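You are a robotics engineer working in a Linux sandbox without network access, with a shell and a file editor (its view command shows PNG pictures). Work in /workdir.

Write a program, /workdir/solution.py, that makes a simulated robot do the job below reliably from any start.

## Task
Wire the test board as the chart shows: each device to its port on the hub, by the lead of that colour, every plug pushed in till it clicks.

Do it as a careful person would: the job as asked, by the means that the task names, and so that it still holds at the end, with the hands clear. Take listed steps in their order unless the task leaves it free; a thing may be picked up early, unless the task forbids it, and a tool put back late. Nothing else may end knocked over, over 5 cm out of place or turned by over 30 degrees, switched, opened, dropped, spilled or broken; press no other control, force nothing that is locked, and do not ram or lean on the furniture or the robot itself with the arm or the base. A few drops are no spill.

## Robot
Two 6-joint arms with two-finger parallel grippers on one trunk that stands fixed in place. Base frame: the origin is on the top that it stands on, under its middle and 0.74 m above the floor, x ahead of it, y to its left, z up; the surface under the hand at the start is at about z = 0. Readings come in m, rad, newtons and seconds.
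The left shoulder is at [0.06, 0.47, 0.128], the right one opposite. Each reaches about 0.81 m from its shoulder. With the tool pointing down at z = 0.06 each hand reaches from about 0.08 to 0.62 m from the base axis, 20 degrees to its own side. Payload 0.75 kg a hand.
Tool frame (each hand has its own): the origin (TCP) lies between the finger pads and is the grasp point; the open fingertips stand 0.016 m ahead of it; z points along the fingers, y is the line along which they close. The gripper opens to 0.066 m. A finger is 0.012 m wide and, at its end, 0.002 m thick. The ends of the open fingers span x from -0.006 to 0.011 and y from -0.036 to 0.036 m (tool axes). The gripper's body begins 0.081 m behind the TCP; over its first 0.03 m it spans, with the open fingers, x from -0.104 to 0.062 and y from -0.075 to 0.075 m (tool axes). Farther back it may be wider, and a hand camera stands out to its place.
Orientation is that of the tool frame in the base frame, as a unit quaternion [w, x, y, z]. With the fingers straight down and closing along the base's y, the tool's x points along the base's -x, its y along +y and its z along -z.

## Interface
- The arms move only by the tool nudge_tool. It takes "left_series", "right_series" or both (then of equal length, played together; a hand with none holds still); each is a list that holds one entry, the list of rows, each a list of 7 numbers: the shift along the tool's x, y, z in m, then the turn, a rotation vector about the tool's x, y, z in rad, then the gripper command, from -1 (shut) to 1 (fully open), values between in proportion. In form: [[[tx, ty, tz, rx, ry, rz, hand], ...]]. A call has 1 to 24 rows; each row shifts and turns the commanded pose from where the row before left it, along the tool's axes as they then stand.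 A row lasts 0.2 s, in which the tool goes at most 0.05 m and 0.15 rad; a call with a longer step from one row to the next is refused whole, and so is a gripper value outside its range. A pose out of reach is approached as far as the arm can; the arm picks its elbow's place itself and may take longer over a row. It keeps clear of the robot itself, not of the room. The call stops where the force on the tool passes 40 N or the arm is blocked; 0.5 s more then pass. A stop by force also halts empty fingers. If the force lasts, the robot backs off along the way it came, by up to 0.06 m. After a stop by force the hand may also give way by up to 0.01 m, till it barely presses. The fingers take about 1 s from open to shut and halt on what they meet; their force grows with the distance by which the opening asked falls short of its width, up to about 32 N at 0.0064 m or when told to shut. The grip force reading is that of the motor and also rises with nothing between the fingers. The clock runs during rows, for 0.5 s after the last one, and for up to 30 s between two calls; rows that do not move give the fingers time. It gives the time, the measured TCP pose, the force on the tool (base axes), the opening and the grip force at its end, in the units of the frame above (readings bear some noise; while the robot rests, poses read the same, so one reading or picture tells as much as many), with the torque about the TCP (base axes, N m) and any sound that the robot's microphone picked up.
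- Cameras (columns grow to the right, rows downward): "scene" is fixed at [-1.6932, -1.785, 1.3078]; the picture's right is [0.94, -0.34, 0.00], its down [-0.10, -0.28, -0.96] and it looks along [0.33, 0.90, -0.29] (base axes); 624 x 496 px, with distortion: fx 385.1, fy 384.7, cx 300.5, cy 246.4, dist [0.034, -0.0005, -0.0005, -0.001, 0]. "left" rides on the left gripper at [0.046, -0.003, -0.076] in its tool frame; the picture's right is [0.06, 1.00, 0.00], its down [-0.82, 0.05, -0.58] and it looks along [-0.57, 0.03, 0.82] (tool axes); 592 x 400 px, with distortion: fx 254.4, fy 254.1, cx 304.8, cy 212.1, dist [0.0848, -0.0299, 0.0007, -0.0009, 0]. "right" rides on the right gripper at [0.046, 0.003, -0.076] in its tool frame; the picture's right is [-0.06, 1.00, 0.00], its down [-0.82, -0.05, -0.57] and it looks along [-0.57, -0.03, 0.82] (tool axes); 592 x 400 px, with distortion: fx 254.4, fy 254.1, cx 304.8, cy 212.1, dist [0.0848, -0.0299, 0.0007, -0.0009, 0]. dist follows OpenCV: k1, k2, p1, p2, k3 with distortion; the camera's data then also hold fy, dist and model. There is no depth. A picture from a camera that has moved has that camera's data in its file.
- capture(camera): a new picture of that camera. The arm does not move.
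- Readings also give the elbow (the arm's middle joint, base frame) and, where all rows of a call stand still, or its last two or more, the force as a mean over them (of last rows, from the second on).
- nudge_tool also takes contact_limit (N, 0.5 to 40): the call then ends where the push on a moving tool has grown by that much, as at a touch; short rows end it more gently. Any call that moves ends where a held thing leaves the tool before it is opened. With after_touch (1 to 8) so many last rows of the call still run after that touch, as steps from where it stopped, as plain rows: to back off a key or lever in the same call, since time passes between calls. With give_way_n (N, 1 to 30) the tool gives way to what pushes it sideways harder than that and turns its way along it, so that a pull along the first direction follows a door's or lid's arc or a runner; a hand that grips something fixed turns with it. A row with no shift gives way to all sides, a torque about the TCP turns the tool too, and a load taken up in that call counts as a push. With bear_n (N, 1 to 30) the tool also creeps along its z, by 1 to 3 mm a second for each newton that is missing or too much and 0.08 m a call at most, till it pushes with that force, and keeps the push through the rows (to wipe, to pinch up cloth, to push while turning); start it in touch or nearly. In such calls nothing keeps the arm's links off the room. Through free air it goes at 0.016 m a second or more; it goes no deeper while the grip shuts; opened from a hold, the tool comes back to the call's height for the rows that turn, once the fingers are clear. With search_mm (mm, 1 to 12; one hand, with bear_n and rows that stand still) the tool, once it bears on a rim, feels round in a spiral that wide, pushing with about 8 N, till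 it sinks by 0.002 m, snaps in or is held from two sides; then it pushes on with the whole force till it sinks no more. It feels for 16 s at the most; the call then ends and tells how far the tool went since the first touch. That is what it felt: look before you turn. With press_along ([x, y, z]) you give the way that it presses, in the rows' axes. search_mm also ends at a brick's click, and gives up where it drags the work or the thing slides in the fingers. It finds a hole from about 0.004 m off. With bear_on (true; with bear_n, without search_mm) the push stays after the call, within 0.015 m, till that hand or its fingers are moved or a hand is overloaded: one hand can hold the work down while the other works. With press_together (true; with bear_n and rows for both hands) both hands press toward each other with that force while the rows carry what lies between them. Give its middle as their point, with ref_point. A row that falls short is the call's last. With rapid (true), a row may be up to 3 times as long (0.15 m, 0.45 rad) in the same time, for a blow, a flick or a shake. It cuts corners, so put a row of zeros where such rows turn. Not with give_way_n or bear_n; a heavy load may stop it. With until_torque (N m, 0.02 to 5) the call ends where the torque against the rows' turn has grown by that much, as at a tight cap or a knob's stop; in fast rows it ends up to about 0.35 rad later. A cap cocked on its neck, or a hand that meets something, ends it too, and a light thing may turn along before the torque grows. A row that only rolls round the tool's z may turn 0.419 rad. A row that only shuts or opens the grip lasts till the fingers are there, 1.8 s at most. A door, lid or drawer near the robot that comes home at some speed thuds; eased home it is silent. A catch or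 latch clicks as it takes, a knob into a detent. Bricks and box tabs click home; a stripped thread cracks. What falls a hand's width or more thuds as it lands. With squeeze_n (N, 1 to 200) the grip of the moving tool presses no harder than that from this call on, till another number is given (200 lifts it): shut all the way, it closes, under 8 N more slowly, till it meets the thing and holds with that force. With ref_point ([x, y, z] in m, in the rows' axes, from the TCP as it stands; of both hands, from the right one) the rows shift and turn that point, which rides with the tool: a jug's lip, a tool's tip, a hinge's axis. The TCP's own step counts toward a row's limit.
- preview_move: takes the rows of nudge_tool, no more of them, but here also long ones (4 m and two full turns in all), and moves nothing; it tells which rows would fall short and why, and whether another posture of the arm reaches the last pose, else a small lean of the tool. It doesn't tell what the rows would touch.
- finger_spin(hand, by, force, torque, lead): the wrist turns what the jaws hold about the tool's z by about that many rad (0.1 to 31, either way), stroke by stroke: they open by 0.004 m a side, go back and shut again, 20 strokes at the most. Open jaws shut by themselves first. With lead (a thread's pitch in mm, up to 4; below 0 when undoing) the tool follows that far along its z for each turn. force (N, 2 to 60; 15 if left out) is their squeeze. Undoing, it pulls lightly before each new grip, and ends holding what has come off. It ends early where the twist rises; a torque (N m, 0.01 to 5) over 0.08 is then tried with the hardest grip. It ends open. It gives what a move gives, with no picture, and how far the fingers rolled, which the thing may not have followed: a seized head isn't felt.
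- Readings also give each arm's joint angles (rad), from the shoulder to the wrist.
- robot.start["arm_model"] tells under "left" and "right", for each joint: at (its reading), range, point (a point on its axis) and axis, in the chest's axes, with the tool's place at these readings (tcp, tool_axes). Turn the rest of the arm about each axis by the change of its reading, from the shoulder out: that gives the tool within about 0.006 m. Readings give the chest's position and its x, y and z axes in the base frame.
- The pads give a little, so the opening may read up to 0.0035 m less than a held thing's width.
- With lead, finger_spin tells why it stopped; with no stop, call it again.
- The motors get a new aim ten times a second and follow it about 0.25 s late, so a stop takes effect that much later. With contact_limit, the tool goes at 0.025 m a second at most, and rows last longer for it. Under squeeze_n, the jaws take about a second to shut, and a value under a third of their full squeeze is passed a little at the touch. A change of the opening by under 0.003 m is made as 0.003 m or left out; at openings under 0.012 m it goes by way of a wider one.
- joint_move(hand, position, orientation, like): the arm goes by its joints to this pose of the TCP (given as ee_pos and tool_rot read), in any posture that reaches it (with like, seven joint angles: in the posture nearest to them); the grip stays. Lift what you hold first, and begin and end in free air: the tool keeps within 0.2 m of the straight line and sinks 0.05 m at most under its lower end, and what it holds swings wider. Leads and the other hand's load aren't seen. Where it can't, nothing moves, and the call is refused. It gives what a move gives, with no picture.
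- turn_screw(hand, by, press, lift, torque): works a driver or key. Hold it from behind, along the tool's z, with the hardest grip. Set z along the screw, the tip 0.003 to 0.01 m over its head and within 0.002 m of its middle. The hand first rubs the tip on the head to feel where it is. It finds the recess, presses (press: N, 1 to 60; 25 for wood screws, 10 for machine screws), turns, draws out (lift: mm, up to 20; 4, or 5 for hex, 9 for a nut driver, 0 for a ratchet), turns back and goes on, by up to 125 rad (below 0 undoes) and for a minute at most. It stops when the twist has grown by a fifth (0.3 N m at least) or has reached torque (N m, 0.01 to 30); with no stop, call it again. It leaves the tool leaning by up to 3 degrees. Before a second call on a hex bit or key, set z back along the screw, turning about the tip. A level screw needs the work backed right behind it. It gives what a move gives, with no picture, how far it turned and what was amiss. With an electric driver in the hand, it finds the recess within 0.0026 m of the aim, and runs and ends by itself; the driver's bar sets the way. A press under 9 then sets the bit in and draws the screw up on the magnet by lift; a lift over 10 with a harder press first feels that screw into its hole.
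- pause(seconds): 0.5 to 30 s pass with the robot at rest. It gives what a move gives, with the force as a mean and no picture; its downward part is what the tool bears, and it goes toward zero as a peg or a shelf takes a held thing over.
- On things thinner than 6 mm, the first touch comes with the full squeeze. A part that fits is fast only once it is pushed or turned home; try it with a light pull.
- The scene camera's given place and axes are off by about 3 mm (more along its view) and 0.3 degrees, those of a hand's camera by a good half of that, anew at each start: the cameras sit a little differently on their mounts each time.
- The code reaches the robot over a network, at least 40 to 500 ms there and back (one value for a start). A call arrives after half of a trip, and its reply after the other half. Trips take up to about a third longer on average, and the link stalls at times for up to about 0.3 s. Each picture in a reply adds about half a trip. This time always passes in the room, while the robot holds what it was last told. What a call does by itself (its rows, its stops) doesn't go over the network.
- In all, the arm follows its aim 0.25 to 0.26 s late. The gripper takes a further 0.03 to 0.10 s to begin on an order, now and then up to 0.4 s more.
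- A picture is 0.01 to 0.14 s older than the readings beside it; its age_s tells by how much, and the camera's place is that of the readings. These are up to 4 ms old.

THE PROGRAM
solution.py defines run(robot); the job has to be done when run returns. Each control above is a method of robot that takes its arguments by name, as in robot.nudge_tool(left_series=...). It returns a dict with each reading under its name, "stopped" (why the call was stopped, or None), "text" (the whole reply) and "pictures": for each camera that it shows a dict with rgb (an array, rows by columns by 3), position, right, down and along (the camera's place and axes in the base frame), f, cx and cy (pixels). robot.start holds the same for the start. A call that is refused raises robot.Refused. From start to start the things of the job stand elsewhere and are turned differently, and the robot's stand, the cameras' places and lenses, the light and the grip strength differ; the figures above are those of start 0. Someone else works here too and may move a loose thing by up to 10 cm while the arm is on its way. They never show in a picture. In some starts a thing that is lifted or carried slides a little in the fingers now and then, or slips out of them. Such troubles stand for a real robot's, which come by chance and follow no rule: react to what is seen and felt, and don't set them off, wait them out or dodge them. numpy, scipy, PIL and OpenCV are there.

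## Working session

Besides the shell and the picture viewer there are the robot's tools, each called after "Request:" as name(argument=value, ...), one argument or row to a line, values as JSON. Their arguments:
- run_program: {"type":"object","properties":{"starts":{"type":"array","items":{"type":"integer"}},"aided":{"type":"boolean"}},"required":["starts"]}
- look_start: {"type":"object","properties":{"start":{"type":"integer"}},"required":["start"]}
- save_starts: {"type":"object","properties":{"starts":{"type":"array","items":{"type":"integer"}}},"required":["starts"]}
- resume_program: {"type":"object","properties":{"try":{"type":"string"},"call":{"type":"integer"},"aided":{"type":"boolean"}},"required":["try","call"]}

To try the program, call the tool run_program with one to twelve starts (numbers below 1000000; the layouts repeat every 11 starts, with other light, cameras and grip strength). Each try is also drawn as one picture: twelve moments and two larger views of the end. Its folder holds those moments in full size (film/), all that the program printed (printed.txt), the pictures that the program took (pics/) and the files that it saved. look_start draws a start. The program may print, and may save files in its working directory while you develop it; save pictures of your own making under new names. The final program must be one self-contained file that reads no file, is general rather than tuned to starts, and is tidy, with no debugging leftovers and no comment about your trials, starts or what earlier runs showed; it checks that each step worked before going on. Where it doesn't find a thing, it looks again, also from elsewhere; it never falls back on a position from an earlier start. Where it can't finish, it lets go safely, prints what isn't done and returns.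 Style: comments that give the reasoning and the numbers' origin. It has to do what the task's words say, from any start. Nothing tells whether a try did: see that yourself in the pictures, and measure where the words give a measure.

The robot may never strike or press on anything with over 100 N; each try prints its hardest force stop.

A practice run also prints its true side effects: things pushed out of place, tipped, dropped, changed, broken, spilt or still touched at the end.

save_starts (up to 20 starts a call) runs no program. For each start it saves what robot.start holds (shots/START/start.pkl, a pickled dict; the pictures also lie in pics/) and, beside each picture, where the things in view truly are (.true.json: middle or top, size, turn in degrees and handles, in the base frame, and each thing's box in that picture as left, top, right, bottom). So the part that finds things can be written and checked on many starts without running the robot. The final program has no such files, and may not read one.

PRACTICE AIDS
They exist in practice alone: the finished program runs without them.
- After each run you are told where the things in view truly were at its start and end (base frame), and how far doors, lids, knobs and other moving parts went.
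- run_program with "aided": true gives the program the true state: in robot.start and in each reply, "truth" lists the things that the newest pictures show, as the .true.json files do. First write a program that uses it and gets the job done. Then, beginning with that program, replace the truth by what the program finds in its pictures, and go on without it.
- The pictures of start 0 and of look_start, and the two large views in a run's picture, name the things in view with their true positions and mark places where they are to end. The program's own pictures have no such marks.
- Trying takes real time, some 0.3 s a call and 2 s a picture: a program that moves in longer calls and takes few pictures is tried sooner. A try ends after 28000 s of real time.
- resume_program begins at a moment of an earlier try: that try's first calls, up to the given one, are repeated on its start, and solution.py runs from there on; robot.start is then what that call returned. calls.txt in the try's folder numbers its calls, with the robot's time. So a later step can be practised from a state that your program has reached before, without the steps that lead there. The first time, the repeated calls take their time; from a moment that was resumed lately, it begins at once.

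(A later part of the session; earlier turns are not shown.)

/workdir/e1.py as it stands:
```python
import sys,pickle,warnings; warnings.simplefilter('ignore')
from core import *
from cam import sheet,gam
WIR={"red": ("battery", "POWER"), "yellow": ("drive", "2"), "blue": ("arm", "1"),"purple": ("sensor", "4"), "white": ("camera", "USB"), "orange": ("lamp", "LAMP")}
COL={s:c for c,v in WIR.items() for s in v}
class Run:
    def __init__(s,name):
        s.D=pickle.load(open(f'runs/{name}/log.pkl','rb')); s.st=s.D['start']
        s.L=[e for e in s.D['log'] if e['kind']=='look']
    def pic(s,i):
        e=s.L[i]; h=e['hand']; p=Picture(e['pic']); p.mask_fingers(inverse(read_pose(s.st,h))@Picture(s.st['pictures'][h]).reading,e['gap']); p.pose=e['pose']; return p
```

```bash
cd /workdir && cat job.py | sed -n 1,420p
```

```text
from core import *  # DBG

# --------------------------------------------------- Moving an arm ---------------------------------------------------

# Each joint's stiffness in N m/rad (its torque against the angle by which it trails its aim), and the angle that its
# friction leaves it short.
STIFFNESS = np.array([70.0, 200.0, 240.0, 60.0, 100.0, 60.0])
PLAY = np.array([4, 7, 7, 2, 2, 3]) * 1e-3
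# If the tool trails its aim by much more than this, the robot takes the arm for blocked and stops.
LONGEST_LAG, LARGEST_TWIST = 0.064, 6.5 * DEG
# Angles of the elbow's bend: nearly straight, where it can't be steered well, and far enough from that to push well.
LEAST_BEND, EASY_BEND = 0.25, 0.8
OPEN = 0.066  # the fingers' full opening
TRAVEL_Z = 0.11  # at this height of the TCP the fingertips pass over all leads and the 66 mm high boxes
HOVER = 0.068  # from this far back the camera sees a lying plug between the fingers, which are still above the leads


class Stopped(Exception):
    """A step ended early: the arm met something, what it held has left the fingers, or a check failed."""


class Missing(Stopped):
    """A plug is nowhere to be seen, or out of reach."""


class Arm:
    """One arm with its camera. Its targets are true tool poses in the board's frame, unless said otherwise."""

    def __init__(self, robot, hand):
        self.robot, self.hand, start = robot, hand, robot.start
        self.side = 1 if hand == "left" else -1
        self.kinematics = Kinematics(start["arm_model"][hand], pose(start["chest position"]))
        self.mount = inverse(read_pose(start, hand)) @ Picture(start["pictures"][hand]).reading
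        self.calibration = Calibration(self.kinematics, self.mount)
        self.grip, self.heard = 1.0, ""
        self.bias = np.zeros(6)  # added to every aim of the joints, against their sag
        self.parked = self.cornered = False
        self.read(start)
        self.aim = self.q  # the joint angles that were last commanded

    def read(self, reply):
        # The pose is given more finely than the joint angles, so these only serve to start from.
        angles = np.array(reply[self.hand + "_joint angles"])[Kinematics.JOINTS]
        self.q = self.kinematics.solve(read_pose(reply, self.hand), angles)
        self.gap = reply[self.hand + "_finger_gap"]
        self.heard += " " + str(reply.get("heard", ""))
        self.force = np.array(reply[self.hand + "_ft_force"])  # DBG

    @property
    def tool(self):
        return self.calibration.tool(self.q)

    @property
    def shut(self):
        return self.grip < -0.9

    def unwound(self, q):
        """An empty hand may turn the long way round to keep its wrist in range. A held lead would be twisted."""
        return q if self.shut else np.r_[q[:5], (q[5] + np.pi) % (2 * np.pi) - np.pi]

    def joints_for(self, target, q):
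        return self.unwound(self.calibration.joints_for(target, q))

    def rows_through(self, poses):
        return [[*difference(inverse(a) @ b, np.eye(4)).tolist(), self.grip] for a, b in zip(poses, poses[1:])]

    def rows_to(self, aim, speed):
        """Rows for a straight move from the last aim to these joint angles, which become the new aim."""
        if abs(aim[5] - self.aim[5]) > 2.5:  # near half a turn, the shorter way might be the wrong one for the wrist
            return self.rows_to((aim + self.aim) / 2, speed) + self.rows_to(aim, speed)
        begin, self.aim = self.kinematics.forward(self.aim), aim
        change = difference(self.kinematics.forward(aim), begin)
        # Easing in and out makes the longest row 1.57 times the mean one, still within the 0.05 m and 0.15 rad allowed.
        count = int(max(np.linalg.norm(change[:3]) / 0.03, np.linalg.norm(change[3:]) / 0.09) / speed) + 1
        shares = (1 - np.cos(np.pi * np.arange(count + 1) / count)) / 2
        way = [pose(begin[:3, 3] + s * change[:3], rotvec(s * change[3:]) @ begin[:3, :3]) for s in shares]
        return self.rows_through(way)

    def send(self, rows, rest=1, **options):
        """Plays the rows, 24 to a call, and then some still ones for the soft arm to come to rest."""
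        rows, self.parked = rows + [[0.0] * 6 + [self.grip]] * rest, False
        for first in range(0, len(rows), 24):
            try:
                reply = self.robot.nudge_tool(**{self.hand + "_series": [rows[first:first + 24]]}, **options)
            except self.robot.Refused as refusal:
                self.aim = self.q
                raise Stopped(str(refusal))
            self.read(reply)
            LOG.append(dict(kind="move", hand=self.hand, command=self.kinematics.forward(self.aim), tool=self.tool, reply={k: v for k, v in reply.items() if k != "pictures"}))  # DBG
            if "heard" in reply: note("HEARD", reply["heard"])  # DBG
            if reply["stopped"] or "out of reach" in reply["text"]:
                note("STOPPED", reply["stopped"], where(self.tool)[:3])  # DBG
                # After a stop the robot's commanded pose is the measured one.
                self.aim, self.bias, self.cornered = self.q, np.zeros(6), not reply["stopped"]
                raise Stopped(reply["stopped"] or "the arm can't get there")

    def bend(self, target):
        """The elbow's bend with the tool at this pose; below zero if the arm can't get there."""
        q = self.joints_for(target, self.q)
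        low, high = self.kinematics.range.T
        error = difference(self.calibration.tool(q), target)
        return q[2] if np.abs(error).max() < MM and np.all((q > low + 0.03) & (q < high - 0.03)) else -1.0

    def from_shoulder(self, point):
        """The level distance of a point from the arm's upright first axis."""
        return np.linalg.norm((self.calibration.to_base(point) - self.kinematics.points[0])[:2])

    def accepts(self, way):
        """Asks the robot whether it can go through these poses of its own frame."""
        reply = self.robot.preview_move(**{self.hand + "_series": [self.rows_through(way)]})
        return "every row is in reach" in reply["text"]

    def reaches(self, target):
        """Whether the arm gets to this pose without coming too near the trunk or its own shoulder."""
        if self.bend(target) < LEAST_BEND:
            return False
        q = self.joints_for(target, self.q)
        aim = self.kinematics.forward(q)
        # By preview_move, a low hand meets the trunk when its rear is within 0.065 m of the base axis. On the far
        # side the forearm has to pass the trunk too. The true arm may be 0.025 m nearer than it reads.
        rear = apply(aim, [0, 0, -0.15])
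        if aim[2, 3] < 0.13 and np.hypot(rear[0], max(self.side * rear[1], 0)) < 0.09:
            return False
        # Near the shoulder much depends on how the hand is turned. Between the distances that are always and never
        # free, the robot is asked, for a way in from outside and with some millimetres to spare.
        inward = (self.kinematics.points[0] - apply(aim, [0, 0, -0.06])) * [1, 1, 0]
        distance = np.linalg.norm(inward)
        if distance > 0.215 or distance < (0.15 if aim[2, 3] < 0.05 else 0.1):
            return distance > 0.215
        way = [self.kinematics.forward(self.aim)]
        if abs(q[5] - self.aim[5]) > 2.5:
            way.append(self.kinematics.forward((self.aim + q) / 2))
        way.append(pose(-0.1 * inward / distance + [0, 0, 0.15]) @ aim)
        way.append(pose(5 * MM * inward / distance - [0, 0, 3 * MM]) @ aim)
        return self.accepts(way)

    def can_visit(self, target):
        """Whether the hand can also come and go along its fingers."""
        return self.reaches(target) and self.reaches(target @ pose([0, 0, -HOVER]))

    def give(self, target):
        """The angles by which the joints give way for a newton along each of the board's axes, and the hardest push.

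        Aiming the joints that much farther makes the soft arm push straight. Aiming the tool farther along x would
        not, as the arm is much softer in some directions than in others.
        """
        tool, J = self.kinematics.forward(self.joints_for(target, self.q) + self.calibration.state[6:12], True)
        forces = target[:3, :3] @ tool[:3, :3].T
        angles = np.c_[forces, np.cross(tool[:3, 2] * 13 * MM, forces)] @ J / STIFFNESS  # the plug is 13 mm ahead
        shift, twist = np.split(J @ angles[0], 2)
        return angles, min(LONGEST_LAG / np.linalg.norm(shift), LARGEST_TWIST / np.linalg.norm(twist))

    def go(self, *targets, speed=0.9, extra=0.0, learn=False, **options):
        """Goes through these poses, with `extra` added to the joints' aim. Gives the error that is left at the end."""
        rows, before, q = [], self.q, self.q
        for target in targets:
            goal = self.joints_for(target, q)
            aim = goal + self.bias + extra + PLAY * np.clip((goal - q) / 0.003, -1, 1)  # on in the way that it turns
            rows, q = rows + self.rows_to(aim, speed), goal
        self.send(rows, **options)
        # More than 0.012 rad short is a touch, not sag. A joint that friction held tells nothing of its sag.
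        self.short, self.stuck = np.clip(q - self.q, -0.012, 0.012), np.abs(self.q - before) < 0.001
        if learn:
            self.bias += 0.5 * self.short * ~self.stuck
        error = difference(self.tool, targets[-1])
        if np.abs(error[:3]).max() > 0.01: note("   off", show(error), self.force, "at", where(targets[-1])[:3])  # DBG
        return error

    def go_roughly(self, target):
        """Goes to a pose of the robot's own frame."""
        self.send(self.rows_to(self.unwound(self.kinematics.solve(target, self.q)), 0.9))

    def settle(self, target, tolerance, moves, axes=(0, 1, 2)):
        """Corrects till the error along these axes is within the tolerance. Joints that stick are urged on."""
        urge = np.zeros(6)
        for _ in range(moves):
            error = self.go(target, speed=0.3, extra=urge, learn=True)
            if np.linalg.norm(error[list(axes)]) < tolerance and np.linalg.norm(error[:3]) < 3 * MM:
                break
            urge = (urge + 0.6 * self.short) * self.stuck
        note("   settled", _, show(error), self.force)  # DBG
        return error

    def set_opening(self, gap):
        """The fingers go to this opening during the next move."""
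        self.grip = float(np.clip(2 * gap / OPEN - 1, -1, 1))

    def move_fingers(self, gap):
        self.set_opening(gap)
        self.send([], rest=2)

    def travel(self, target):
        """Goes up and comes down along the fingers, so that they don't sweep through the leads."""
        here, path = self.tool, []
        level = max(TRAVEL_Z, min(here[2, 3], target[2, 3]))
        if here[2, 3] < level - 5 * MM:
            path.append(here @ pose([0, 0, -(level - here[2, 3]) / abs(here[2, 2])]))
        if target[2, 3] < level - 5 * MM:
            path.append(target @ pose([0, 0, -(level - target[2, 3]) / abs(target[2, 2])]))
        return self.go(*path, target)

    def work_free(self):
        """Leaves the edge of the arm's range by the first short way up that the robot accepts."""
        here, self.cornered = self.kinematics.forward(self.aim), False
        for x, y, z in ((0.02, 0, 0.09), (0, 0, 0.09), (0, 0.05, 0.06), (0, -0.05, 0.06), (-0.05, 0, 0.05)):
            if self.accepts([here, pose([x, y, z]) @ here]):
                return self.go_roughly(pose([x, y, z]) @ here)

    def park(self):
        """Goes up and out to its own side, clear of the work and of the other arm."""
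        if not self.parked:
            if self.tool[2, 3] < TRAVEL_Z:
                self.travel(self.tool @ pose([0, 0, -0.09]))
            self.go_roughly(hand_down([0.24, 0.36 * self.side, 0.25]))
            self.parked = True

    def capture(self):
        reply = self.robot.capture(camera=self.hand)
        picture = Picture(reply["pictures"][self.hand])
        picture.mask_fingers(self.mount, self.gap)
        self.q = self.kinematics.solve(picture.reading @ inverse(self.mount), self.q)
        picture.pose = self.calibration.camera(self.q)
        LOG.append(dict(kind="look", hand=self.hand, tag="", pic=reply["pictures"][self.hand], q=self.q, gap=self.gap, pose=picture.pose, tool=self.tool, truth=reply.get("truth")))  # DBG
        return picture

    def sight_board(self):
        """Takes a picture and starts the calibration afresh from it. Gives the number of sockets that bear it out."""
        picture = self.capture()
        board, camera = guess_board(picture)
        self.calibration.reset(board)
        sockets = self.calibration.update(picture, self.q, guess=camera)
        note("board", self.hand, len(sockets), where(board))  # DBG
        return len(sockets)

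    def find_board(self):
        """Looks ahead from one place after another, all higher than the board, and then confirms it from close by."""
        for x, y, z, lean in ((0.19, 0.16, 0.2, 28), (0.2, 0.12, 0.22, 16), (0.28, 0.16, 0.2, 38),
                              (0.15, 0.2, 0.25, 26), (0.36, 0.12, 0.22, 30)):
            self.go_roughly(hand_down([x, y * self.side, z], lean * DEG))
            if self.sight_board() >= 5:  # as many sockets of three shapes don't line up by chance
                self.go(hand_down([-0.11, 0.14 * self.side, 0.14], 40 * DEG))
                if self.sight_board() >= 6:
                    return
        raise Stopped("the board was not found")


# --------------------------------------------------- Ways to grip ---------------------------------------------------

def hand_points(gap):
    """Points on the tapering fingers, on the front of the gripper's body and on the camera, in the tool frame."""
    finger = [(x, side * (gap / 2 + y), z) for side in (-1, 1) for z in np.arange(-40, 17, 4) * MM
              for x in np.linspace(-6 * MM + (z - 16 * MM) * 0.06, 10 * MM - (z - 16 * MM) * 0.2, 4)
              for y in np.linspace(0, 2 * MM - (z - 16 * MM) * 0.34, 3)]
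    body = [(x, y, -81 * MM) for x in np.linspace(-0.104, 0.062, 9) for y in np.linspace(-0.075, 0.075, 9)]
    camera = [(x, y, -60 * MM) for x in (0.03, 0.066) for y in (-0.022, 0, 0.022)]
    return np.array(finger + body + camera)


def finger_columns(gap):
    """The space that the fingers and the gap between them pass through on their way down, in the tool frame."""
    half = gap / 2 / MM + 2
    return columns(np.arange(-8, 13, 2.5), np.linspace(-half, half, 15), np.arange(16, -56, -4))


def holds_plug(gap):
    """The pads give, so a plug's 15 mm read as about 14. A wider reading means that it is askew or not alone."""
    return 0.012 < gap < 0.0155


class Grasp:
    """A way to take a plug: the hand's lean, the place along the plug, the opening, and the turn and roll against it.

    A grip serves for plugging in if it holds the body squarely and leans toward the nose, which keeps the gripper off
    the board. The best leans by 12 degrees and holds the middle. All others only fetch a plug out of a tight place.
    """

    def __init__(self, lean, along, gap, turn=0, roll=0):
        self.lean, self.turn, self.roll = lean * DEG, turn * DEG, roll * DEG
        self.along, self.gap = along * MM, gap * MM
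        self.for_plugging = turn == roll == 0 and lean > 0 and along > -10
        self.cost = abs(lean - 12) / 25 + abs(along + 1) / 20 + 0.3 * (gap < 28)
        if not self.for_plugging:
            self.cost += 2 + 2 * abs(np.sin(self.turn)) + 0.5 * (abs(turn) > 90) + abs(roll) / 12

    def like(self, other):
        return (abs(self.lean - other.lean) < 10 * DEG and abs(self.along - other.along) < 5 * MM
                and (self.turn, self.roll) == (other.turn, other.roll))

    def pose(self, plug, raised=0.0):
        """The tool's pose: the fingertips reach 4.5 mm below the plug's middle, but stay 2.5 mm above the table."""
        point = apply(plug, [self.along, 0, 0])
        tip_z = max(point[2] - 4.5 * MM, 2.5 * MM) + raised * (self.along > -10 * MM and not self.roll)
        turned = rotvec([0, 0, heading(plug) + self.turn]) @ rotvec([self.roll, 0, 0])
        hand = pose(rotation=turned) @ hand_down([0, 0, 0], self.lean)
        lowest = apply(hand, [(x * MM, y * self.gap / 2, 16 * MM) for x in (-6, 9) for y in (-1, 1)])[:, 2].min()
        pads = apply(hand, [1.5 * MM, 0, 11 * MM])  # the part of the pads that meets a lying plug
        return pose([point[0] - pads[0], point[1] - pads[1], tip_z - lowest]) @ hand


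# Square on the body, the boot (-19 mm) or the lead, with 3 or 6.5 mm to spare on each side.
GRASPS = [Grasp(lean, along, gap) for lean in (-20, -8, 4, 12, 20, 28, 36)
          for along in (2, -1, -5, -9, -19, -32, -45) for gap in (21, 28)]
# Askew or back to front, where the wrist's range or the shoulder forbids a square grip.
GRASPS += [Grasp(lean, along, 28 if turn == 180 else 38, turn)
           for lean in (-20, -8, 12, 28) for along in (0, -9, -19, -32) for turn in (25, -25, 180, 155, -155)]
# Tilted sideways, away from the shoulder or from a lead above the plug.
GRASPS += [Grasp(lean, along, 24, 0, roll)
           for lean in (-20, -8, 4, 16) for along in (5, -3) for roll in (12, -12, 22, -22)]


# ------------------------------------------------------ The job ------------------------------------------------------

CARRY_Z = 0.075  # a carried plug passes 20 mm above those that are in
CLEAR_X = -0.075  # their boots end at x = -38 mm, and a carried plug's nose is 26 mm ahead of its middle
CRAMPED = 0.23  # nearer than this to a shoulder's axis, the choice of grips shrinks
TOW_LENGTH = 0.40  # a lead is about 0.42 m long, so from this far off it begins to draw its other plug
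# Where to aim, by the number of misses at a socket. If the same aim fails thrice, its error is not by chance.
DITHER = np.array([(0, 0, 0), (0, 0, 0), (0, 0, 0), (0, 0, 1.2), (0, 1.2, 0), (0, -1.2, 0), (0, 0, -1.2)]) * MM


def socket_y(socket):
    return SOCKETS[socket][0]


def nose_length(socket):
    return NOSE[SOCKETS[socket][1]]


class Job:
    """What is known of the work, and the steps that do it. `held` is always a plug's pose in the tool frame."""

    def __init__(self, robot):
        self.arms = [Arm(robot, "left"), Arm(robot, "right")]
        self.wiring = {}  # colour: (device, port)
        self.loose = {colour: [] for colour in COLOURS}  # where plugs were last seen lying
        self.filled, self.seated = set(), set()  # sockets that ever had their plug, and those that have it now
        self.proud, self.pushed = {}, set()  # sockets whose plug stands out; those pushed again without a new click
        self.misses, self.tows = dict.fromkeys(SOCKETS, 0), dict.fromkeys(COLOURS, 0)
        self.used_grasps = []

    def use(self, arm):
        """Only one arm works at a time, so the two can't meet."""
        for other in self.arms:
            if other is not arm:
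                other.park()
        return arm

    def arms_for(self, y):
        """Both arms, the one whose shoulder is nearer to this place on the board first."""
        return self.arms[::1 if self.arms[0].calibration.to_base([0, y, 0])[1] > 0 else -1]

    def open_sockets(self, colour):
        return [socket for socket in self.wiring[colour] if socket not in self.seated]

    # Finding the plugs

    def look(self, arm, held=None, tag=""):
        """Takes a picture and refines the arm's calibration with it."""
        picture = arm.capture()
        before = picture.pose  # DBG
        rest = picture.without([seat(socket) for socket in self.seated] + ([] if held is None else [arm.tool @ held]))
        used = arm.calibration.update(rest, arm.q, self.seated)  # KEEPCALL
        picture.pose = rest.pose
        LOG[-1].update(tag=tag, pose=picture.pose, tool=arm.tool, seated=set(self.seated), used=used, held=held)  # DBG
        if np.abs(difference(picture.pose, before)[:3]).max() > MM or tag == "front": note("   look", tag, used, show(difference(picture.pose, before)))  # DBG
        return picture

    def note_plugs(self, picture, colours):
        """Brings the list of loose plugs up to date. An older sighting stands unless the picture disproves it."""
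        picture = picture.without([seat(socket) for socket in self.seated])
        for colour in filter(self.open_sockets, colours):
            found, count = find_plugs(picture, colour), len(self.open_sockets(colour))
            if len(found) == 1 < count:  # the two plugs of a lead may touch and make one patch
                found += find_plugs(picture.without([found[0][0]]), colour)
            new = [plug for plug, _ in sorted(found, key=lambda pair: -pair[1])]
            kept = [plug for plug in self.loose[colour]
                    if not absent(picture, colour, plug) and not any(same(plug, other) for other in new)]
            self.loose[colour] = (new + kept)[:count]
            if found: note("   seen", colour, *[f"{where(p)[[0, 1, 2, 3, 5]]} {s:.2f}" for p, s in found])  # DBG

    def forget(self, colour, plug):
        self.loose[colour] = [other for other in self.loose[colour] if not same(other, plug)]

    def view(self, arm, x, y, height, tag="view"):
        """A picture of this place from that height, or None if this arm can't take it."""
        targets = []
        for lean in np.array([5, -10, 18, -25, 30, -38]) * DEG:
            # The part of the picture that the open fingers leave free lies 11 degrees off their direction.
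            eye = np.array([x - height * np.tan(lean + 11 * DEG), y, height])
            hand = hand_down([0, 0, 0], lean)
            targets.append(pose(eye - apply(hand, arm.mount[:3, 3])) @ hand)
        targets.sort(key=lambda target: -min(arm.bend(target), EASY_BEND))
        target = next((target for target in targets if target[0, 3] < 0.03 and arm.reaches(target)), None)
        if target is None:
            return None
        self.use(arm).set_opening(OPEN)
        arm.travel(target)
        picture = self.look(arm, tag=tag)
        self.note_plugs(picture, self.wiring)
        return picture

    def survey(self, arm, colours):
        """Looks over the arm's side of the table, from the board backward, till the plugs of these leads are found."""
        for x, y in ((-0.07, 0.1), (-0.07, 0.33), (-0.19, 0.33), (-0.19, 0.1), (-0.31, 0.1), (-0.31, 0.3),
                     (-0.12, 0.48)):
            if any(len(self.loose[colour]) < len(self.open_sockets(colour)) for colour in colours):
                self.view(arm, x, y * arm.side, 0.25)

    def room(self, plug):
        return min(arm.from_shoulder(plug[:3, 3]) for arm in self.arms)

    def arm_for(self, plug, arms):
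        """The first of these arms that can grip this plug at all."""
        return next((arm for arm in arms if any(self.possible(arm, grasp, plug) for grasp in GRASPS)), None)

    def choose(self, colour):
        """The plug of this lead to go next, and its socket."""
        sockets = sorted(self.open_sockets(colour), key=socket_y)
        plugs = sorted(self.loose[colour], key=lambda plug: plug[1, 3])
        if not plugs:
```

```bash
cd /workdir && cat job.py | sed -n 420,872p
```

```text
        if not plugs:
            raise Missing("no loose plug found")
        if len(plugs) == 1 or len(sockets) == 1:
            return min(itertools.product(plugs, sockets), key=lambda pair: abs(pair[0][1, 3] - socket_y(pair[1])))
        # The right plug goes to the right socket, so that the lead doesn't cross itself. The stiff lead takes its
        # other plug along. So the plug with the shorter way outward goes first, unless that way leads inward, toward
        # its fellow; and one near a shoulder goes before it can be shoved out of reach.
        spreads = np.array([plugs[0][1, 3] - socket_y(sockets[0]), socket_y(sockets[1]) - plugs[1][1, 3]])
        first = int(np.argmin(spreads) if spreads.min() > -0.02 else np.argmax(spreads))
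        if min(map(self.room, plugs)) < CRAMPED:
            first = int(np.argmin([self.room(plug) for plug in plugs]))
        if not self.arm_for(plugs[first], self.arms):
            first = 1 - first
        return plugs[first], sockets[first]

    def locate(self, colour):
        """The next plug, its socket and a new picture from right above that plug, which may have been moved."""
        for turn in range(4):
            for arm in self.arms_for(socket_y(self.wiring[colour][0])):
                if turn == 0 or not self.loose[colour]:
                    self.survey(arm, [colour])
            before, socket = self.choose(colour)
            x, y = before[:2, 3]
            arms = self.arms_for(socket_y(socket) if abs(y - socket_y(socket)) < 0.1 else y)  # spares a change of arms
            picture = next(filter(None, (self.view(arm, min(x, -0.04), y, 0.22) for arm in arms)), None)
            if picture and self.loose[colour]:
                plug, socket = self.choose(colour)
                if np.linalg.norm(plug[:3, 3] - before[:3, 3]) < 0.02:
                    return plug, socket, [picture]
        return *self.choose(colour), []

    # Picking up and laying down

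    def clearance(self, target, gap, plug):
        """How near the hand comes to the board and the plugs in it, on the last 50 mm of its way to this pose."""
        middles = [seat(s)[:3, 3] for s in self.seated if np.linalg.norm(seat(s)[:3, 3] - plug[:3, 3]) > 0.015]
        boxes = OBSTACLES + [(middle - [0.024, 0.0075, 0.007], middle + [0.014, 0.0075, 0.007]) for middle in middles]
        points = np.concatenate([apply(target, hand_points(gap) - [0, 0, back]) for back in (0, 0.015, 0.03, 0.05)])
        return min(np.linalg.norm(points - np.clip(points, low, high), axis=1).min() for low, high in boxes)

    def possible(self, arm, grasp, plug):
        target = grasp.pose(plug)
        return self.clearance(target, grasp.gap, plug) > 3 * MM and arm.can_visit(target)

    def plan_grasp(self, arm, plug, clutter, grasps, socket):
        """The best grip, the share of the fingers' way that leads cross, and whether the grip serves for the socket."""
        bends = {lean: arm.bend(Grasp(lean / DEG, 0, 0).pose(seat(socket))) if socket else EASY_BEND
                 for lean in {grasp.lean for grasp in grasps}}

        def backward(grasp):
            """A hand that faces the robot is at the end of its wrist's range."""
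            return np.cos(heading(plug) + grasp.turn) < -0.2

        def cost(share, grasp):
            """Having to lay the plug down and grip it anew costs 2, as much as leads across 8 % of the way."""
            stretch = np.interp(bends[grasp.lean], [LEAST_BEND, 0.3, EASY_BEND], [3.5, 2, 0]) * grasp.for_plugging
            repeats = sum(grasp.like(other) for place, other in self.used_grasps if same(place, plug))
            return 25 * share + grasp.cost + stretch + 3 * backward(grasp) + 2 * repeats

        rated = [(clutter.share(apply(grasp.pose(plug), finger_columns(grasp.gap))), grasp) for grasp in grasps]
        for share, grasp in sorted(rated, key=lambda pair: cost(*pair)):
            if self.possible(arm, grasp, plug):
                if clutter.views: note("plan" if grasp.for_plugging else "plan rescue", arm.hand, np.r_[grasp.lean / DEG, grasp.along / MM, grasp.turn / DEG, grasp.gap / MM, grasp.roll / DEG], "clutter", round(share, 2), "plain", round(rated[[g.cost for g in grasps].index(0)][0], 2), "bend", round(bends[grasp.lean], 2))  # DBG
                return grasp, share, grasp.for_plugging and bends[grasp.lean] > 0.28 and not backward(grasp)
        raise Stopped("no way to grip the plug")

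    def find_again(self, picture, colour, plug):
        """The plug's pose in a close picture. If someone has moved it meanwhile, the step begins again."""
        spread = SEEN_PROPPED
        if plug[2, 3] < 9 * MM and plug[2, 2] > np.cos(4 * DEG):  # near enough to flat on the table
            plug, spread = pose([*plug[:2, 3], BODY[2] / 2], rotvec([0, 0, heading(plug)])), SEEN_LYING
        near, share = fit_plug(picture.without_leads(colour), colour, plug, spread, picture.pose)
        note("   again", show(difference(near, plug)), round(share, 2))  # DBG
        if share > 0.55:
            return near
        self.forget(colour, plug)
        self.note_plugs(picture, [colour])
        raise Stopped("the plug is no longer where it was")

    def pick(self, arm, colour, plug, pictures, grasps, socket):
        """Grips the plug. Gives its pose in the hand, whether the grip serves for the socket, and the leads around."""
        # The close picture is the second one that tells the leads' height, so the grip is planned again after it.
        # A hand that then has to turn looks once more, as its errors change with the posture.
        grasp, _, _ = self.plan_grasp(arm, plug, Clutter(colour, plug, []), grasps, socket)
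        for _ in range(2):
            arm.set_opening(grasp.gap)
            arm.travel(grasp.pose(plug) @ pose([0, 0, -HOVER]))
            pictures = pictures + [self.look(arm, tag="hover")]
            plug = self.find_again(pictures[-1], colour, plug)
            clutter = Clutter(colour, plug, pictures)
            hovered, (grasp, share, fit) = grasp, self.plan_grasp(arm, plug, clutter, grasps, socket)
            if grasp.turn == hovered.turn:
                break
        target = grasp.pose(plug, 3 * MM * (share > 0.02))  # fingertips that stay higher pinch no lead on the table
        self.used_grasps.append((plug, grasp))
        if grasp is not hovered:
            arm.set_opening(grasp.gap)
            arm.go(target @ pose([0, 0, -HOVER]), speed=0.6)
        # The fingers are centred while their tips are still just above the plug.
        arm.settle(target @ pose([0, 0, -0.016]), (grasp.gap - BODY[1]) / 3, 3, axes=(0, 1))
        if np.linalg.norm(arm.settle(target, 1.5 * MM, 3)[:3]) > 4 * MM:
            raise Stopped("the fingers did not get down beside the plug")
        arm.move_fingers(0)
        if 0.0155 < arm.gap and fit:  # a lead beside the plug is caught too: grip again above it
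            note("pinched", arm.gap)  # DBG
            arm.move_fingers(grasp.gap)
            arm.settle(grasp.pose(plug, 5 * MM), 1.5 * MM, 3)
            arm.move_fingers(0)
        held = inverse(arm.tool) @ plug
        note("grip", arm.gap, where(held))  # DBG
        self.forget(colour, plug)
        if arm.gap < 1.5 * MM:
            raise Stopped("the fingers closed on nothing")
        if not (fit and holds_plug(arm.gap)):
            return held, False, clutter
        # The flat pads have centred the plug and turned it parallel to them.
        axis = held[:3, 0] * [1, 0, 1] / np.linalg.norm(held[::2, 0])
        return pose(held[:3, 3] * [1, 0, 1], np.c_[axis, [0, 1, 0], np.cross(axis, [0, 1, 0])]), True, clutter

    def way_up(self, arm, held, clutter):
        """Poses that draw a lying plug back from under any lead or plug, and then lift it."""
        plug = arm.tool @ held

        def above(back):
            space = columns(np.arange(-8, 29, 2.5) - back, np.arange(-8, 9, 2), np.arange(8, 70, 4))
            return clutter.share(apply(plug, space))

        backs = sorted((0, 15, 30, 45, 60), key=lambda back: above(back) + back / 1000)
        back = next(back for back in backs if back == 0 or arm.reaches(plug @ pose([-back * MM, 0, 0]) @ inverse(held)))
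        note("   back", back, [round(above(b), 2) for b in (0, 15, 30, 45, 60)])  # DBG
        x, y, z = apply(plug, [-back * MM, 0, 0])
        path = [(x, y, z + 3 * MM)] if back else []
        path += [(CLEAR_X, y, z + 5 * MM)] if x > CLEAR_X else []
        return [pose(place, plug[:3, :3]) for place in path + [(min(x, CLEAR_X), y, CARRY_Z)]]

    def put_down(self, arm, colour, socket, held, clutter, path):
        """Takes the held plug along this path, and lays it on a free spot, as near as can be facing its socket."""
        plug = path[-1]
        turn = np.clip(-heading(plug), -90 * DEG, 90 * DEG)  # the stiff lead would spring back from more
        ends = [seat(s)[:3, 3] for s in self.wiring[colour] if s in self.seated]
        ends += [other[:3, 3] for other in self.loose[colour]]
        others = [other[:3, 3] for plugs in self.loose.values() for other in plugs]

        def cost(place):
            """Worst are leads in the way of the next grip, and a spread of over 0.2 m, where the lead pulls back."""
            crowd = clutter.share(place + columns(np.arange(-18, 29, 3), np.arange(-20, 21, 3), np.arange(-6, 60, 4)))
            stretch = sum(max(np.linalg.norm(place - end) - 0.2, 0) for end in ends)
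            near = sum(np.linalg.norm(place - other) < 0.045 for other in others)
            detour = 4 * np.linalg.norm((place - plug[:3, 3])[:2]) + 2 * abs(place[1] - socket_y(socket))
            return 10 * crowd + 30 * stretch + near + detour

        places = [np.array([x, plug[1, 3] + y, BODY[2] / 2])
                  for x in np.arange(-0.09, -0.22, -0.02) for y in np.arange(-0.2, 0.21, 0.02)]
        spots = [(rating + (1 - share) * abs(turn), pose(place, rotvec([0, 0, share * turn]) @ plug[:3, :3]))
                 for place, rating in zip(places, map(cost, places)) for share in (1, 0.6, 0.3, 0)]
        spots.sort(key=lambda pair: pair[0])
        spot = next((spot for _, spot in spots if arm.can_visit(spot @ inverse(held))), None)
        if spot is None:
            raise Stopped("no place to lay the plug down")
        # It is let go when the plug or a fingertip, whichever is lower, is 1.5 mm above the table.
        above = pose([0, 0, CARRY_Z - spot[2, 3]]) @ spot
        lowest = np.r_[apply(above @ inverse(held), hand_points(arm.gap)), apply(above, PLUG_PARTS[0])][:, 2].min()
        note("put down", spot[:3, 3] / MM, round(cost(spot[:3, 3]), 2))  # DBG
        path = path + [above, pose([0, 0, 0.012 - lowest]) @ above]
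        arm.go(*[p @ inverse(held) for p in path], speed=0.6, learn=True)
        arm.go(pose([0, 0, 1.5 * MM - lowest]) @ above @ inverse(held), speed=0.3)
        self.loose[colour].append(pose(spot[:3, 3], rotvec([0, 0, heading(above)])))
        arm.move_fingers(0.028)

    def tow(self, arm, colour, socket, held, clutter, stuck):
        """Draws the lead's other plug out of a place where no hand can grip it, and lays the held one down again."""
        path = self.way_up(arm, held, clutter)
        path.append(pose([0, 0, TRAVEL_Z - CARRY_Z]) @ path[-1])
        headed = lambda angle: rotvec([0, 0, angle - heading(path[-1])]) @ path[-1][:3, :3]
        # The pull goes toward the middle of the table and a little ahead, away from the shoulder; each time farther.
        inward, length = -np.sign(stuck[1, 3]), TOW_LENGTH + 0.04 * self.tows[colour]
        x = np.clip(stuck[0, 3] + 0.08, -0.2, -0.1)
        ends = [pose([x, stuck[1, 3] + inward * share * length, TRAVEL_Z], headed(angle))
                for share in (1, 0.9, 0.8) for angle in (inward * 60 * DEG, inward * 30 * DEG, heading(path[-1]))]
        end = next((end for end in ends if arm.reaches(end @ inverse(held))), path[-1])
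        self.tows[colour] += 1
        self.loose[colour] = []
        note("tow", where(stuck), where(end))  # DBG
        arm.go(*[p @ inverse(held) for p in path + [end]], speed=0.4)
        self.look(arm, held, tag="towed")  # DBG
        backs = [pose([x, stuck[1, 3] + inward * 0.2, TRAVEL_Z], rotation) for rotation in (headed(0), end[:3, :3])]
        back = next((back for back in backs if arm.reaches(back @ inverse(held))), end)
        self.put_down(arm, colour, socket, held, clutter, [back])

    # Plugging in

    def fit_held(self, arm, picture, colour, socket, held):
        """Measures the plug in the fingers. Gives its pose and whether that is sure enough to plug it in."""
        picture.clear = np.ones_like(picture.clear)  # the plug is seen against the fingers
        camera = arm.calibration.camera_on_tool()
        near, share = fit_plug(picture, colour, held, HELD, camera, darker=0.6)
        # It has slid if a pose far from the expected one fits clearly better. One picture doesn't give such a pose
        # closely enough, so it is gripped anew. A lead across it can feign a slide, hence more proof after each miss.
        fits = [fit_plug(picture, colour, held @ pose([x * MM, 0, 0]), SLID, camera, (12, 6, 3, 2), 0.6)
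                for x in (0, -7, -13, 5)]
        far, far_share = max(fits, key=lambda fit: fit[1])
        moved = np.linalg.norm(difference(far, held) * [1, 0, 1, 0, 0.03, 0]) > 4 * MM  # the nose is 0.03 m ahead
        slid = moved and far_share > max(share + min(0.15 + 0.1 * self.misses[socket], 0.3), 0.8)
        note("   held", show(difference(near, held)), round(share, 2), show(difference(far, held)), round(far_share, 2), "SLID" * int(slid))  # DBG
        if BIAS: near = near @ step_pose(BIAS.pop(0))  # DBG
        # A plug that is hard to see is gripped anew once, and then trusted to be where the grip put it.
        return (far, False) if slid else (near, share > 0.4 or self.misses[socket] % 2 == 1)

    def enter(self, arm, socket, held, aim):
        """Brings the nose 2 mm into the mouth of the socket, whose lead-in forgives about 2 mm."""
        nose, grip = nose_length(socket), inverse(held)
        correction = np.array([0, 0, 0.4 * MM])  # the arm sags a little in the last step
        for turn in range(3):
            if turn:
                arm.go(aim @ seat(socket, nose + 13 * MM) @ grip, speed=0.3)
            # All steps go the same way, so that the joints' friction stays on one side.
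            arm.go(aim @ seat(socket, nose + 8 * MM) @ grip, speed=0.3, learn=True)
            arm.settle(aim @ seat(socket, nose + 2 * MM) @ grip, 0.8 * MM, 4, axes=(1, 2))
            arm.go(pose(correction) @ aim @ seat(socket, nose - 2 * MM) @ grip, speed=0.1)
            off = difference(arm.tool @ held, aim @ seat(socket))[:3] * [0, 1, 1]
            if abs(off[1]) < 1.2 * MM and abs(off[2]) < 0.8 * MM:
                break
            correction -= 0.6 * np.clip(off, -2 * MM, 2 * MM)
            note("   again from", off / MM)  # DBG

    def press_home(self, arm, socket, held, aim):
        """Pushes harder and harder till the click is heard. Tells whether it was."""
        nose, grip, arm.heard, steer = nose_length(socket), inverse(held), "", np.zeros(3)
        angles, most = arm.give(seat(socket) @ grip)
        off = lambda: difference(arm.tool @ held, seat(socket))[:3]
        # Stages of (pushes in N, upward force in N, speed). The detent takes some 15 N, and the joints' friction
        # adds to that. A plug that has gone in askew and jams is freed by bearing down and up while pushing.
        ramp, hard = np.unique(np.minimum([7, 12, 17, 21], most)), min(most + 4, 24)
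        stages = (ramp, 0, 0.12), ([hard], 0, 0.6), ([26], -7, 0.3), ([26], 9, 0.3), ([28], -3, 0.9)
        for pushes, lift, speed in stages:
            with suppress(Stopped):
                for push in pushes:
                    note("   push", round(push), show(difference(arm.tool @ held, seat(socket))), arm.force, round(most))  # DBG
                    if nose + off()[0] > 3.5 * MM:  # this deep in, the socket guides the nose
                        target = pose([2 * MM, 0, 0]) @ arm.tool
                    else:
                        steer = np.clip(steer - 0.7 * (off() - aim[:3, 3]) * [0, 1, 1], -2 * MM, 2 * MM)
                        target = pose(steer) @ aim @ seat(socket, -off()[0] - 1.5 * MM) @ grip
                    arm.go(target, speed=speed, extra=[push, 0, lift] @ angles)
                    if "snap" in arm.heard:
                        break
                note("   pushed", show(difference(arm.tool @ held, seat(socket))), arm.force)  # DBG
                arm.go(arm.tool, speed=0.25)  # takes the push off, or the hand would leap when it opens
            note("   eased", show(difference(arm.tool @ held, seat(socket))), arm.force)  # DBG
            # More force is no use if the nose stands on the rim or beside the socket, or the grip has changed.
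            missed = nose + off()[0] < 2.5 * MM or abs(off()[1]) > 2.5 * MM or not holds_plug(arm.gap)
            if "snap" in arm.heard or missed:
                break
        return "snap" in arm.heard

    def leave_in(self, arm, socket):
        """Opens no wider than the 34 mm from socket to socket, and draws up and a little away from the board."""
        self.filled.add(socket)
        self.seated.add(socket)
        arm.move_fingers(0.034)
        arm.go(arm.tool @ pose([0.004, 0, -HOVER]), speed=0.6)

    def plug_in(self, arm, colour, socket, held, clutter):
        """Carries the plug to its socket and puts it in. If that fails twice, it is laid down for a new grip."""
        front = seat(socket, nose_length(socket) + 0.018)  # from here the camera sees the socket over the nose
        over = pose([front[0, 3], front[1, 3], CARRY_Z])
        arm.go(*[p @ inverse(held) for p in self.way_up(arm, held, clutter) + [over, front]], speed=0.6)
        for _ in range(2):
            held, in_place = self.fit_held(arm, self.look(arm, held, tag="front"), colour, socket, held)
            if not (in_place and holds_plug(arm.gap)):
                self.misses[socket] += 1
                break
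            aim = pose(DITHER[self.misses[socket] % len(DITHER)])
            self.enter(arm, socket, held, aim)
            if self.press_home(arm, socket, held, aim):
                return self.leave_in(arm, socket)
            self.misses[socket] += 1
            self.look(arm, held, tag="failed")  # DBG
            try:
                arm.go(front @ inverse(held), speed=0.3, contact_limit=30)
            except Stopped:  # it holds fast, so it is in; the inspection will tell how far
                return self.leave_in(arm, socket)
        self.put_down(arm, colour, socket, held, clutter, [pose(over[:3, 3], (arm.tool @ held)[:3, :3])])

    def connect_one(self, colour):
        """Puts one plug of this lead in, or else moves it to where that can be done next time."""
        plug, socket, pictures = self.locate(colour)
        note("=====", colour, socket, where(plug), time.strftime("%X"))  # DBG
        if len(LOG) > 1100: raise SystemExit  # DBG
        arms = self.arms_for(socket_y(socket))
        arm = self.arm_for(plug, arms)
        if arm is None:
            raise Missing("no hand can grip the plug")
        stuck = [other for other in self.loose[colour] if other is not plug and not self.arm_for(other, arms)]
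        own = arm is arms[0]  # the other arm only hands the plug over, by way of the table
        held, fit, clutter = self.pick(self.use(arm), colour, plug, pictures, GRASPS, socket if own else None)
        if stuck and self.tows[colour] < 3:
            self.tow(arm, colour, socket, held, clutter, stuck[0])
        elif fit and own:
            self.plug_in(arm, colour, socket, held, clutter)
        else:
            self.put_down(arm, colour, socket, held, clutter, self.way_up(arm, held, clutter))

    # Checking and mending

    def inspect(self):
        """Looks at every plug that was put in, from up to three places, as a lead may hide it from one.

        One that is gone counts as loose, one that stands out as proud. The limit is under half of the 4 mm at which
        the detent holds a plug that hasn't clicked; it is wider for one that a second push didn't move.
        """
        colours = {socket: colour for colour, sockets in self.wiring.items() for socket in sockets}
        unsure, faults = set(self.filled), {}
        for shift, height in ((0.03, 0.2), (-0.02, 0.22), (0.0, 0.19)):
            waiting = sorted(unsure, key=socket_y)
            while waiting:
                y = socket_y(waiting[0]) + shift
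                picture = self.view(self.arms_for(y)[0], -0.015, y, height, tag="inspect")
                for socket in [s for s in waiting if abs(socket_y(s) - y) < 0.055]:
                    waiting.remove(socket)
                    out = stands_out(picture, colours[socket], socket) if picture else None
                    if out is not None and out < (3 * MM if socket in self.pushed else 1.8 * MM):
                        unsure.remove(socket)
                        self.seated.add(socket)
                    elif out is not None:
                        faults[socket] = out, picture
        self.proud = {s: faults[s] for s in unsure if s in faults and faults[s][0] <= nose_length(s)}
        self.seated -= {s for s in unsure if s in faults and s not in self.proud}
        note("INSPECTED", {s: round(v[0] / MM, 1) for s, v in self.proud.items()}, "open", set(colours) - self.seated, "unsure", unsure)  # DBG

    def push_again(self, colour, socket):
        """Grips a proud plug where it is and pushes. If that twice brings no click, it is drawn out and put in anew."""
        out, picture = self.proud.pop(socket)
        note("===== again", colour, socket, out / MM)  # DBG
        arm = self.use(self.arms_for(socket_y(socket))[0])
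        grasps = [grasp for grasp in GRASPS if grasp.for_plugging]
        held, fit, clutter = self.pick(arm, colour, seat(socket, out), [picture], grasps, socket)
        if fit and not self.press_home(arm, socket, held, np.eye(4)):
            self.pushed ^= {socket}
            if socket not in self.pushed:
                self.seated.remove(socket)
                return self.plug_in(arm, colour, socket, held, clutter)
        self.leave_in(arm, socket)

    def let_go(self):
        """Gets both hands empty and free after a step that went wrong."""
        for arm in self.arms:
            tips = apply(arm.tool, [0, 0, 16 * MM])
            with suppress(Stopped):
                # A plug in mid air is lowered to the table first. One that is in its socket stays there.
                if arm.shut and arm.gap > 1.5 * MM and tips[2] > 0.012 and tips[0] < -0.024:
                    back = pose([min(CLEAR_X - tips[0], 0), 0, 0]) @ arm.tool
                    arm.go(back, pose([0, 0, 5 * MM - tips[2]]) @ back, speed=0.4)
            with suppress(Stopped):
                if arm.shut:
                    arm.move_fingers(0.028)
                if arm.cornered:
                    arm.work_free()

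    def attempt(self, step, *arguments):
        """Runs a step. Gives None if it worked, else the reason, with the hands emptied."""
        try:
            step(*arguments)
        except Stopped as reason:
            note("FAILED", arguments, reason)  # DBG
            FAILS.append(reason)  # DBG
            if len(FAILS) == CAP: raise SystemExit  # DBG
            self.let_go()
            return reason

    def insist(self, step, *arguments):
        return self.attempt(step, *arguments) and self.attempt(step, *arguments)

    # The whole

    def calibrate(self, arm):
        """Two more views in working postures, turned differently, tell the joints' offsets from the board's place."""
        self.use(arm).find_board()
        for x, y, z, lean, yaw in ((-0.1, 0.08, 0.08, 24, 15), (-0.09, 0.26, 0.1, 28, -15)):
            arm.go(hand_down([x, y * arm.side, z], lean * DEG, yaw * arm.side * DEG))
            self.look(arm, tag="calibrate")

    def find_wiring(self):
        """Reads the chart, from where the camera looks over the board at all of it; if need be from elsewhere."""
        for x, y, z, lean in ((-0.04, 0.06, 0.28, 54), (-0.1, 0.1, 0.26, 60), (-0.03, 0.0, 0.31, 49)):
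            for arm in self.arms[::-1]:
                target = hand_down([x, y * arm.side, z], lean * DEG)
                if arm.reaches(target):
                    self.use(arm).travel(target)
                    self.wiring = read_chart(arm.capture()) or {}
                    LOG[-1]["tag"] = "chart"  # DBG
                    if self.wiring:
                        return
        raise Stopped("the chart could not be read")

    def next_colour(self, colours):
        """The lead to wire next: leads already wired should loop over as few loose plugs as can be."""
        def covers(first, later):
            # A wired lead stands 0.07 m out from its sockets, and its other 0.27 m make a bow between them.
            low, high = sorted(map(socket_y, self.wiring[first]))
            depth = 0.07 + np.sqrt(max(0.135 ** 2 - (high - low) ** 2 / 4, 0))
            inside = [min(p[1, 3] - low, high - p[1, 3], p[0, 3] + depth) for p in self.loose[later]]
            return np.sum(np.clip(np.array(inside) / 0.03 + 1, 0, 1))

        # A lead that needs towing sweeps the table, so it had better come late. Changes of arm only break ties.
        side = {colour: socket_y(self.wiring[colour][0]) > 0 for colour in colours}
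        towed = {colour: any(self.room(plug) < 0.17 for plug in self.loose[colour]) for colour in colours}
        trouble = {pair: covers(*pair) + 0.5 * towed[pair[0]] for pair in itertools.permutations(colours, 2)}

        def cost(order):
            changes = sum(side[a] != side[b] for a, b in zip(order, order[1:]))
            return sum(trouble[pair] for pair in itertools.combinations(order, 2)) + 0.01 * changes

        return min(itertools.permutations(colours), key=cost)[0]

    def wire(self):
        """Does the job. Gives a list of what is not done."""
        for step in ((self.calibrate, self.arms[0]), (self.calibrate, self.arms[1]), (self.find_wiring,)):
            trouble = self.insist(*step)
            if trouble:
                return [f"nothing is wired, as {trouble}"]
        note(self.wiring)  # DBG
        if TEST: TEST(self)  # DBG
        for arm in self.arms[::-1]:
            self.attempt(self.survey, arm, [c for c in self.wiring if socket_y(self.wiring[c][0]) * arm.side > 0])
        # The first round should do. Later ones take up what was missed, or was pulled out while others were wired.
        for _ in range(4):
            waiting = list(filter(self.open_sockets, self.wiring))
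            while waiting:
                colour = self.next_colour(waiting)
                waiting.remove(colour)
                for _ in range(6):  # two plugs, each of which may need a tow, a hand-over or a new grip
                    if not self.open_sockets(colour) or isinstance(self.attempt(self.connect_one, colour), Missing):
                        break
            for colour, sockets in self.wiring.items():
                for socket in sockets:
                    if socket in self.proud:
                        self.attempt(self.push_again, colour, socket)
            self.attempt(self.inspect)
            if not self.proud and not any(map(self.open_sockets, self.wiring)):
                break
        return [f"the {colour} lead is not home in socket {socket}" for colour, sockets in self.wiring.items()
                for socket in sockets if socket in self.proud or socket not in self.seated]


def run(robot):
    job = Job(robot)
    undone = job.wire()
    for arm in job.arms:
        if job.insist(arm.park):
            undone.append(f"the {arm.hand} hand is not back at rest")
    print("Not done: " + "; ".join(undone) if undone else "All leads are plugged in as the chart shows.")
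TEST, FAILS, CAP, BIAS = None, [], 10, []  # DBG
```

```bash
cd /workdir && cat build.py && cat p2.py && cat nt.sh && cat mkres.py && cat st.py
```

```text
import re,sys
core,job=open('core.py').read(),open('job.py').read()
s=core.rstrip('\n')+'\n\n\n'+job.replace('from core import *  # DBG\n\n','')
if sys.argv[1]=='clean':
    s='\n'.join(l for l in s.split('\n') if not l.endswith('# DBG'))
    s=re.sub(r'used = (.*)  # KEEPCALL',r'\1',s)
    s=re.sub(r', tag=("[a-z]*"|tag)','',s)
    s=re.sub(r'\n{4,}','\n\n\n',s).rstrip('\n')+'\n'
else:
    s+='''
import contextlib
plain_run=run
def run(robot):
    with open('notes.txt','w',buffering=1) as f, contextlib.redirect_stdout(f):
        try: plain_run(robot)
        except SystemExit: print('CAPPED')
        finally: pickle.dump(dict(log=LOG, start=robot.start), open("log.pkl", "wb"))
    t=open('notes.txt').read().split('\\n')
    print(t[-2], {k:n for k in ('=====','FAILED','STOPPED','rescue','SLID','pop','look front','snap','put down','tow ') if (n:=sum(k in l for l in t))})
'''
    if len(sys.argv)>2: s+=open(sys.argv[2]).read()
open('solution.py','w').write(s); compile(s,'solution.py','exec'); print(len(s.split('\n')),'lines')
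"""Foreign lead in front of the fingers in front looks: area of thick foreign colour over fingers/plug."""
import glob,re
from e1 import *
rows=[]
for d in sorted(glob.glob('runs/02[3467]_*')):
    name=d[5:]; R=Run(name); txt=open(d+'/notes.txt').read().split('\n')
    cur=None; col={}
    for l in txt:
        m=re.match(r'(\d+) ===== (?:again )?(\w+) (\w+)',l)
        if m: cur=(m[2],m[3])
        m=re.match(r'(\d+) +look front',l)
        if m: col[int(m[1])-1]=cur
    for i,(colour,socket) in col.items():
        e=R.L[i]; p=R.pic(i); tool=e['tool']
        # the fingers' rear faces, just beside the gap, from the plug's top upward
        pts=np.array([[(x,s*(e['gap']/2+y),z) for (x,z) in zip(np.linspace(10*MM,16*MM,14),np.linspace(6*MM,-20*MM,14))] for s in (-1,1) for y in (1.5*MM,2.5*MM,3.5*MM)])
        uv=p.project(apply(tool,pts))
        br=p.sample(p.rgb,uv).max(-1)>0.6*p.table_colour()[1]
        sc={c:float((p.sample(p.mask(c),uv)*br).sum()) for c in COLOURS if c not in SHADES.get(colour,[colour])}
        c=max(sc,key=sc.get)
        seg=[l for l in txt if l.startswith(f'{i+1} ')]
        rows.append((sc[c],c,name,i,colour,socket,sum(' eased' in l for l in seg),any('snap' in l for l in seg)))
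rows.sort(reverse=True); pickle.dump(rows,open('ring_rows.pkl','wb')); print(len(rows))
for r in rows[:24]: print('%.1f'%r[0],*r[1:])
#!/bin/bash
# nt.sh RUN FROM TO [regex of lines to drop]
awk -v a=$2 -v b=$3 '$1>=a && $1<=b' runs/$1/notes.txt | grep -v -E "${4:-push|settled|eased|HEARD|chart|^[0-9]+ +\[|stands}" | sed 's/  */ /g; s/\[ /[/g; s/np.float64//g' | cut -c1-${5:-150}
"""mkres.py RUN OPEN_SOCKETS BODYFILE [hand]: hook that rebuilds the job's state after resume_program"""
import sys,pickle,io,contextlib,numpy as np
from job import *
D=pickle.load(open(f'runs/{sys.argv[1]}/log.pkl','rb')); st=D['start']
keep={k:st[k] for k in ('arm_model','chest position')}
class R: start=st
cal={}; wiring=None
with contextlib.redirect_stdout(io.StringIO()):
  for hand in ('left','right'):
    arm=Arm(R,hand); n=0
    for e in [e for e in D['log'] if e['kind']=='look' and e['hand']==hand][:22]:
        p=Picture(e['pic']); p.mask_fingers(arm.mount,e['gap'])
        if e['tag']=='chart': p.pose=arm.calibration.camera(e['q']); wiring=read_chart(p) or wiring
        elif e['tag']=='':
            b,c=guess_board(p); arm.calibration.reset(b); arm.calibration.update(p,e['q'],guess=c)
        else: arm.calibration.update(p.without([seat(s) for s in e['seated']]+([] if e['held'] is None else [e['tool']@e['held']])),e['q'],e['seated'])
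    cal[hand]=(arm.calibration.state.tolist(),arm.calibration.covariance.tolist())
open('/tmp/x_res.py','w').write(f'''
from numpy import array
KEEP={keep!r}
CAL={cal!r}
OPEN_NOW={sys.argv[2].split(",")!r}
class Proxy:
    def __init__(s,r): s.r=r
    def __getattr__(s,k): return getattr(s.r,k)
def plain_run(robot):
    p=Proxy(robot); p.start=dict(robot.pause(seconds=0.5),**KEEP)
    p.start["pictures"]={{h:robot.capture(camera=h)["pictures"][h] for h in ("left","right")}}
    job=Job(p); job.wiring={wiring!r}
    for a in job.arms: a.calibration.state,a.calibration.covariance=map(np.array,CAL[a.hand]); a.calibration.q=np.zeros(6)
    job.seated={{s for v in job.wiring.values() for s in v}}-set(OPEN_NOW); job.filled=set(job.seated)
    body(job,job.arms[1])
'''+open(sys.argv[3]).read())
print(wiring)
import glob,collections,sys,re
C=collections.defaultdict(list)
for f in sorted(glob.glob(f'runs/{sys.argv[1]}_*/notes.txt')):
    last=None;eased=0;r=f.split('/')[1]
    for l in open(f):
        w=l.split()
        if '=====' in l: s=' '.join(w[2:4])
        if ' plan ' in l: plan=l[l.index('['):l.index(']')+1]
        if 'look front' in l: eased=0
        if '   held' in l:
            held=l; sh=float(l.split(']')[1].split()[0])
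            if sh<0.7 or 'SLID' in l: print('POOR',r,s,re.sub(' +',' ',plan+l),end='')
        if len(w)>2 and w[1]=='push': last=int(w[2]); most=w[-1]
        if len(w)>2 and w[1]=='eased': eased+=1
        if 'snap' in l and 'HEARD' in l:
            C[r].append(f"{last}"+"*"*eased)
            if eased>1: print('LATE',eased,r,s,re.sub(' +',' ',plan+held),end='')
for k,v in C.items(): print(k,' '.join(v))
```

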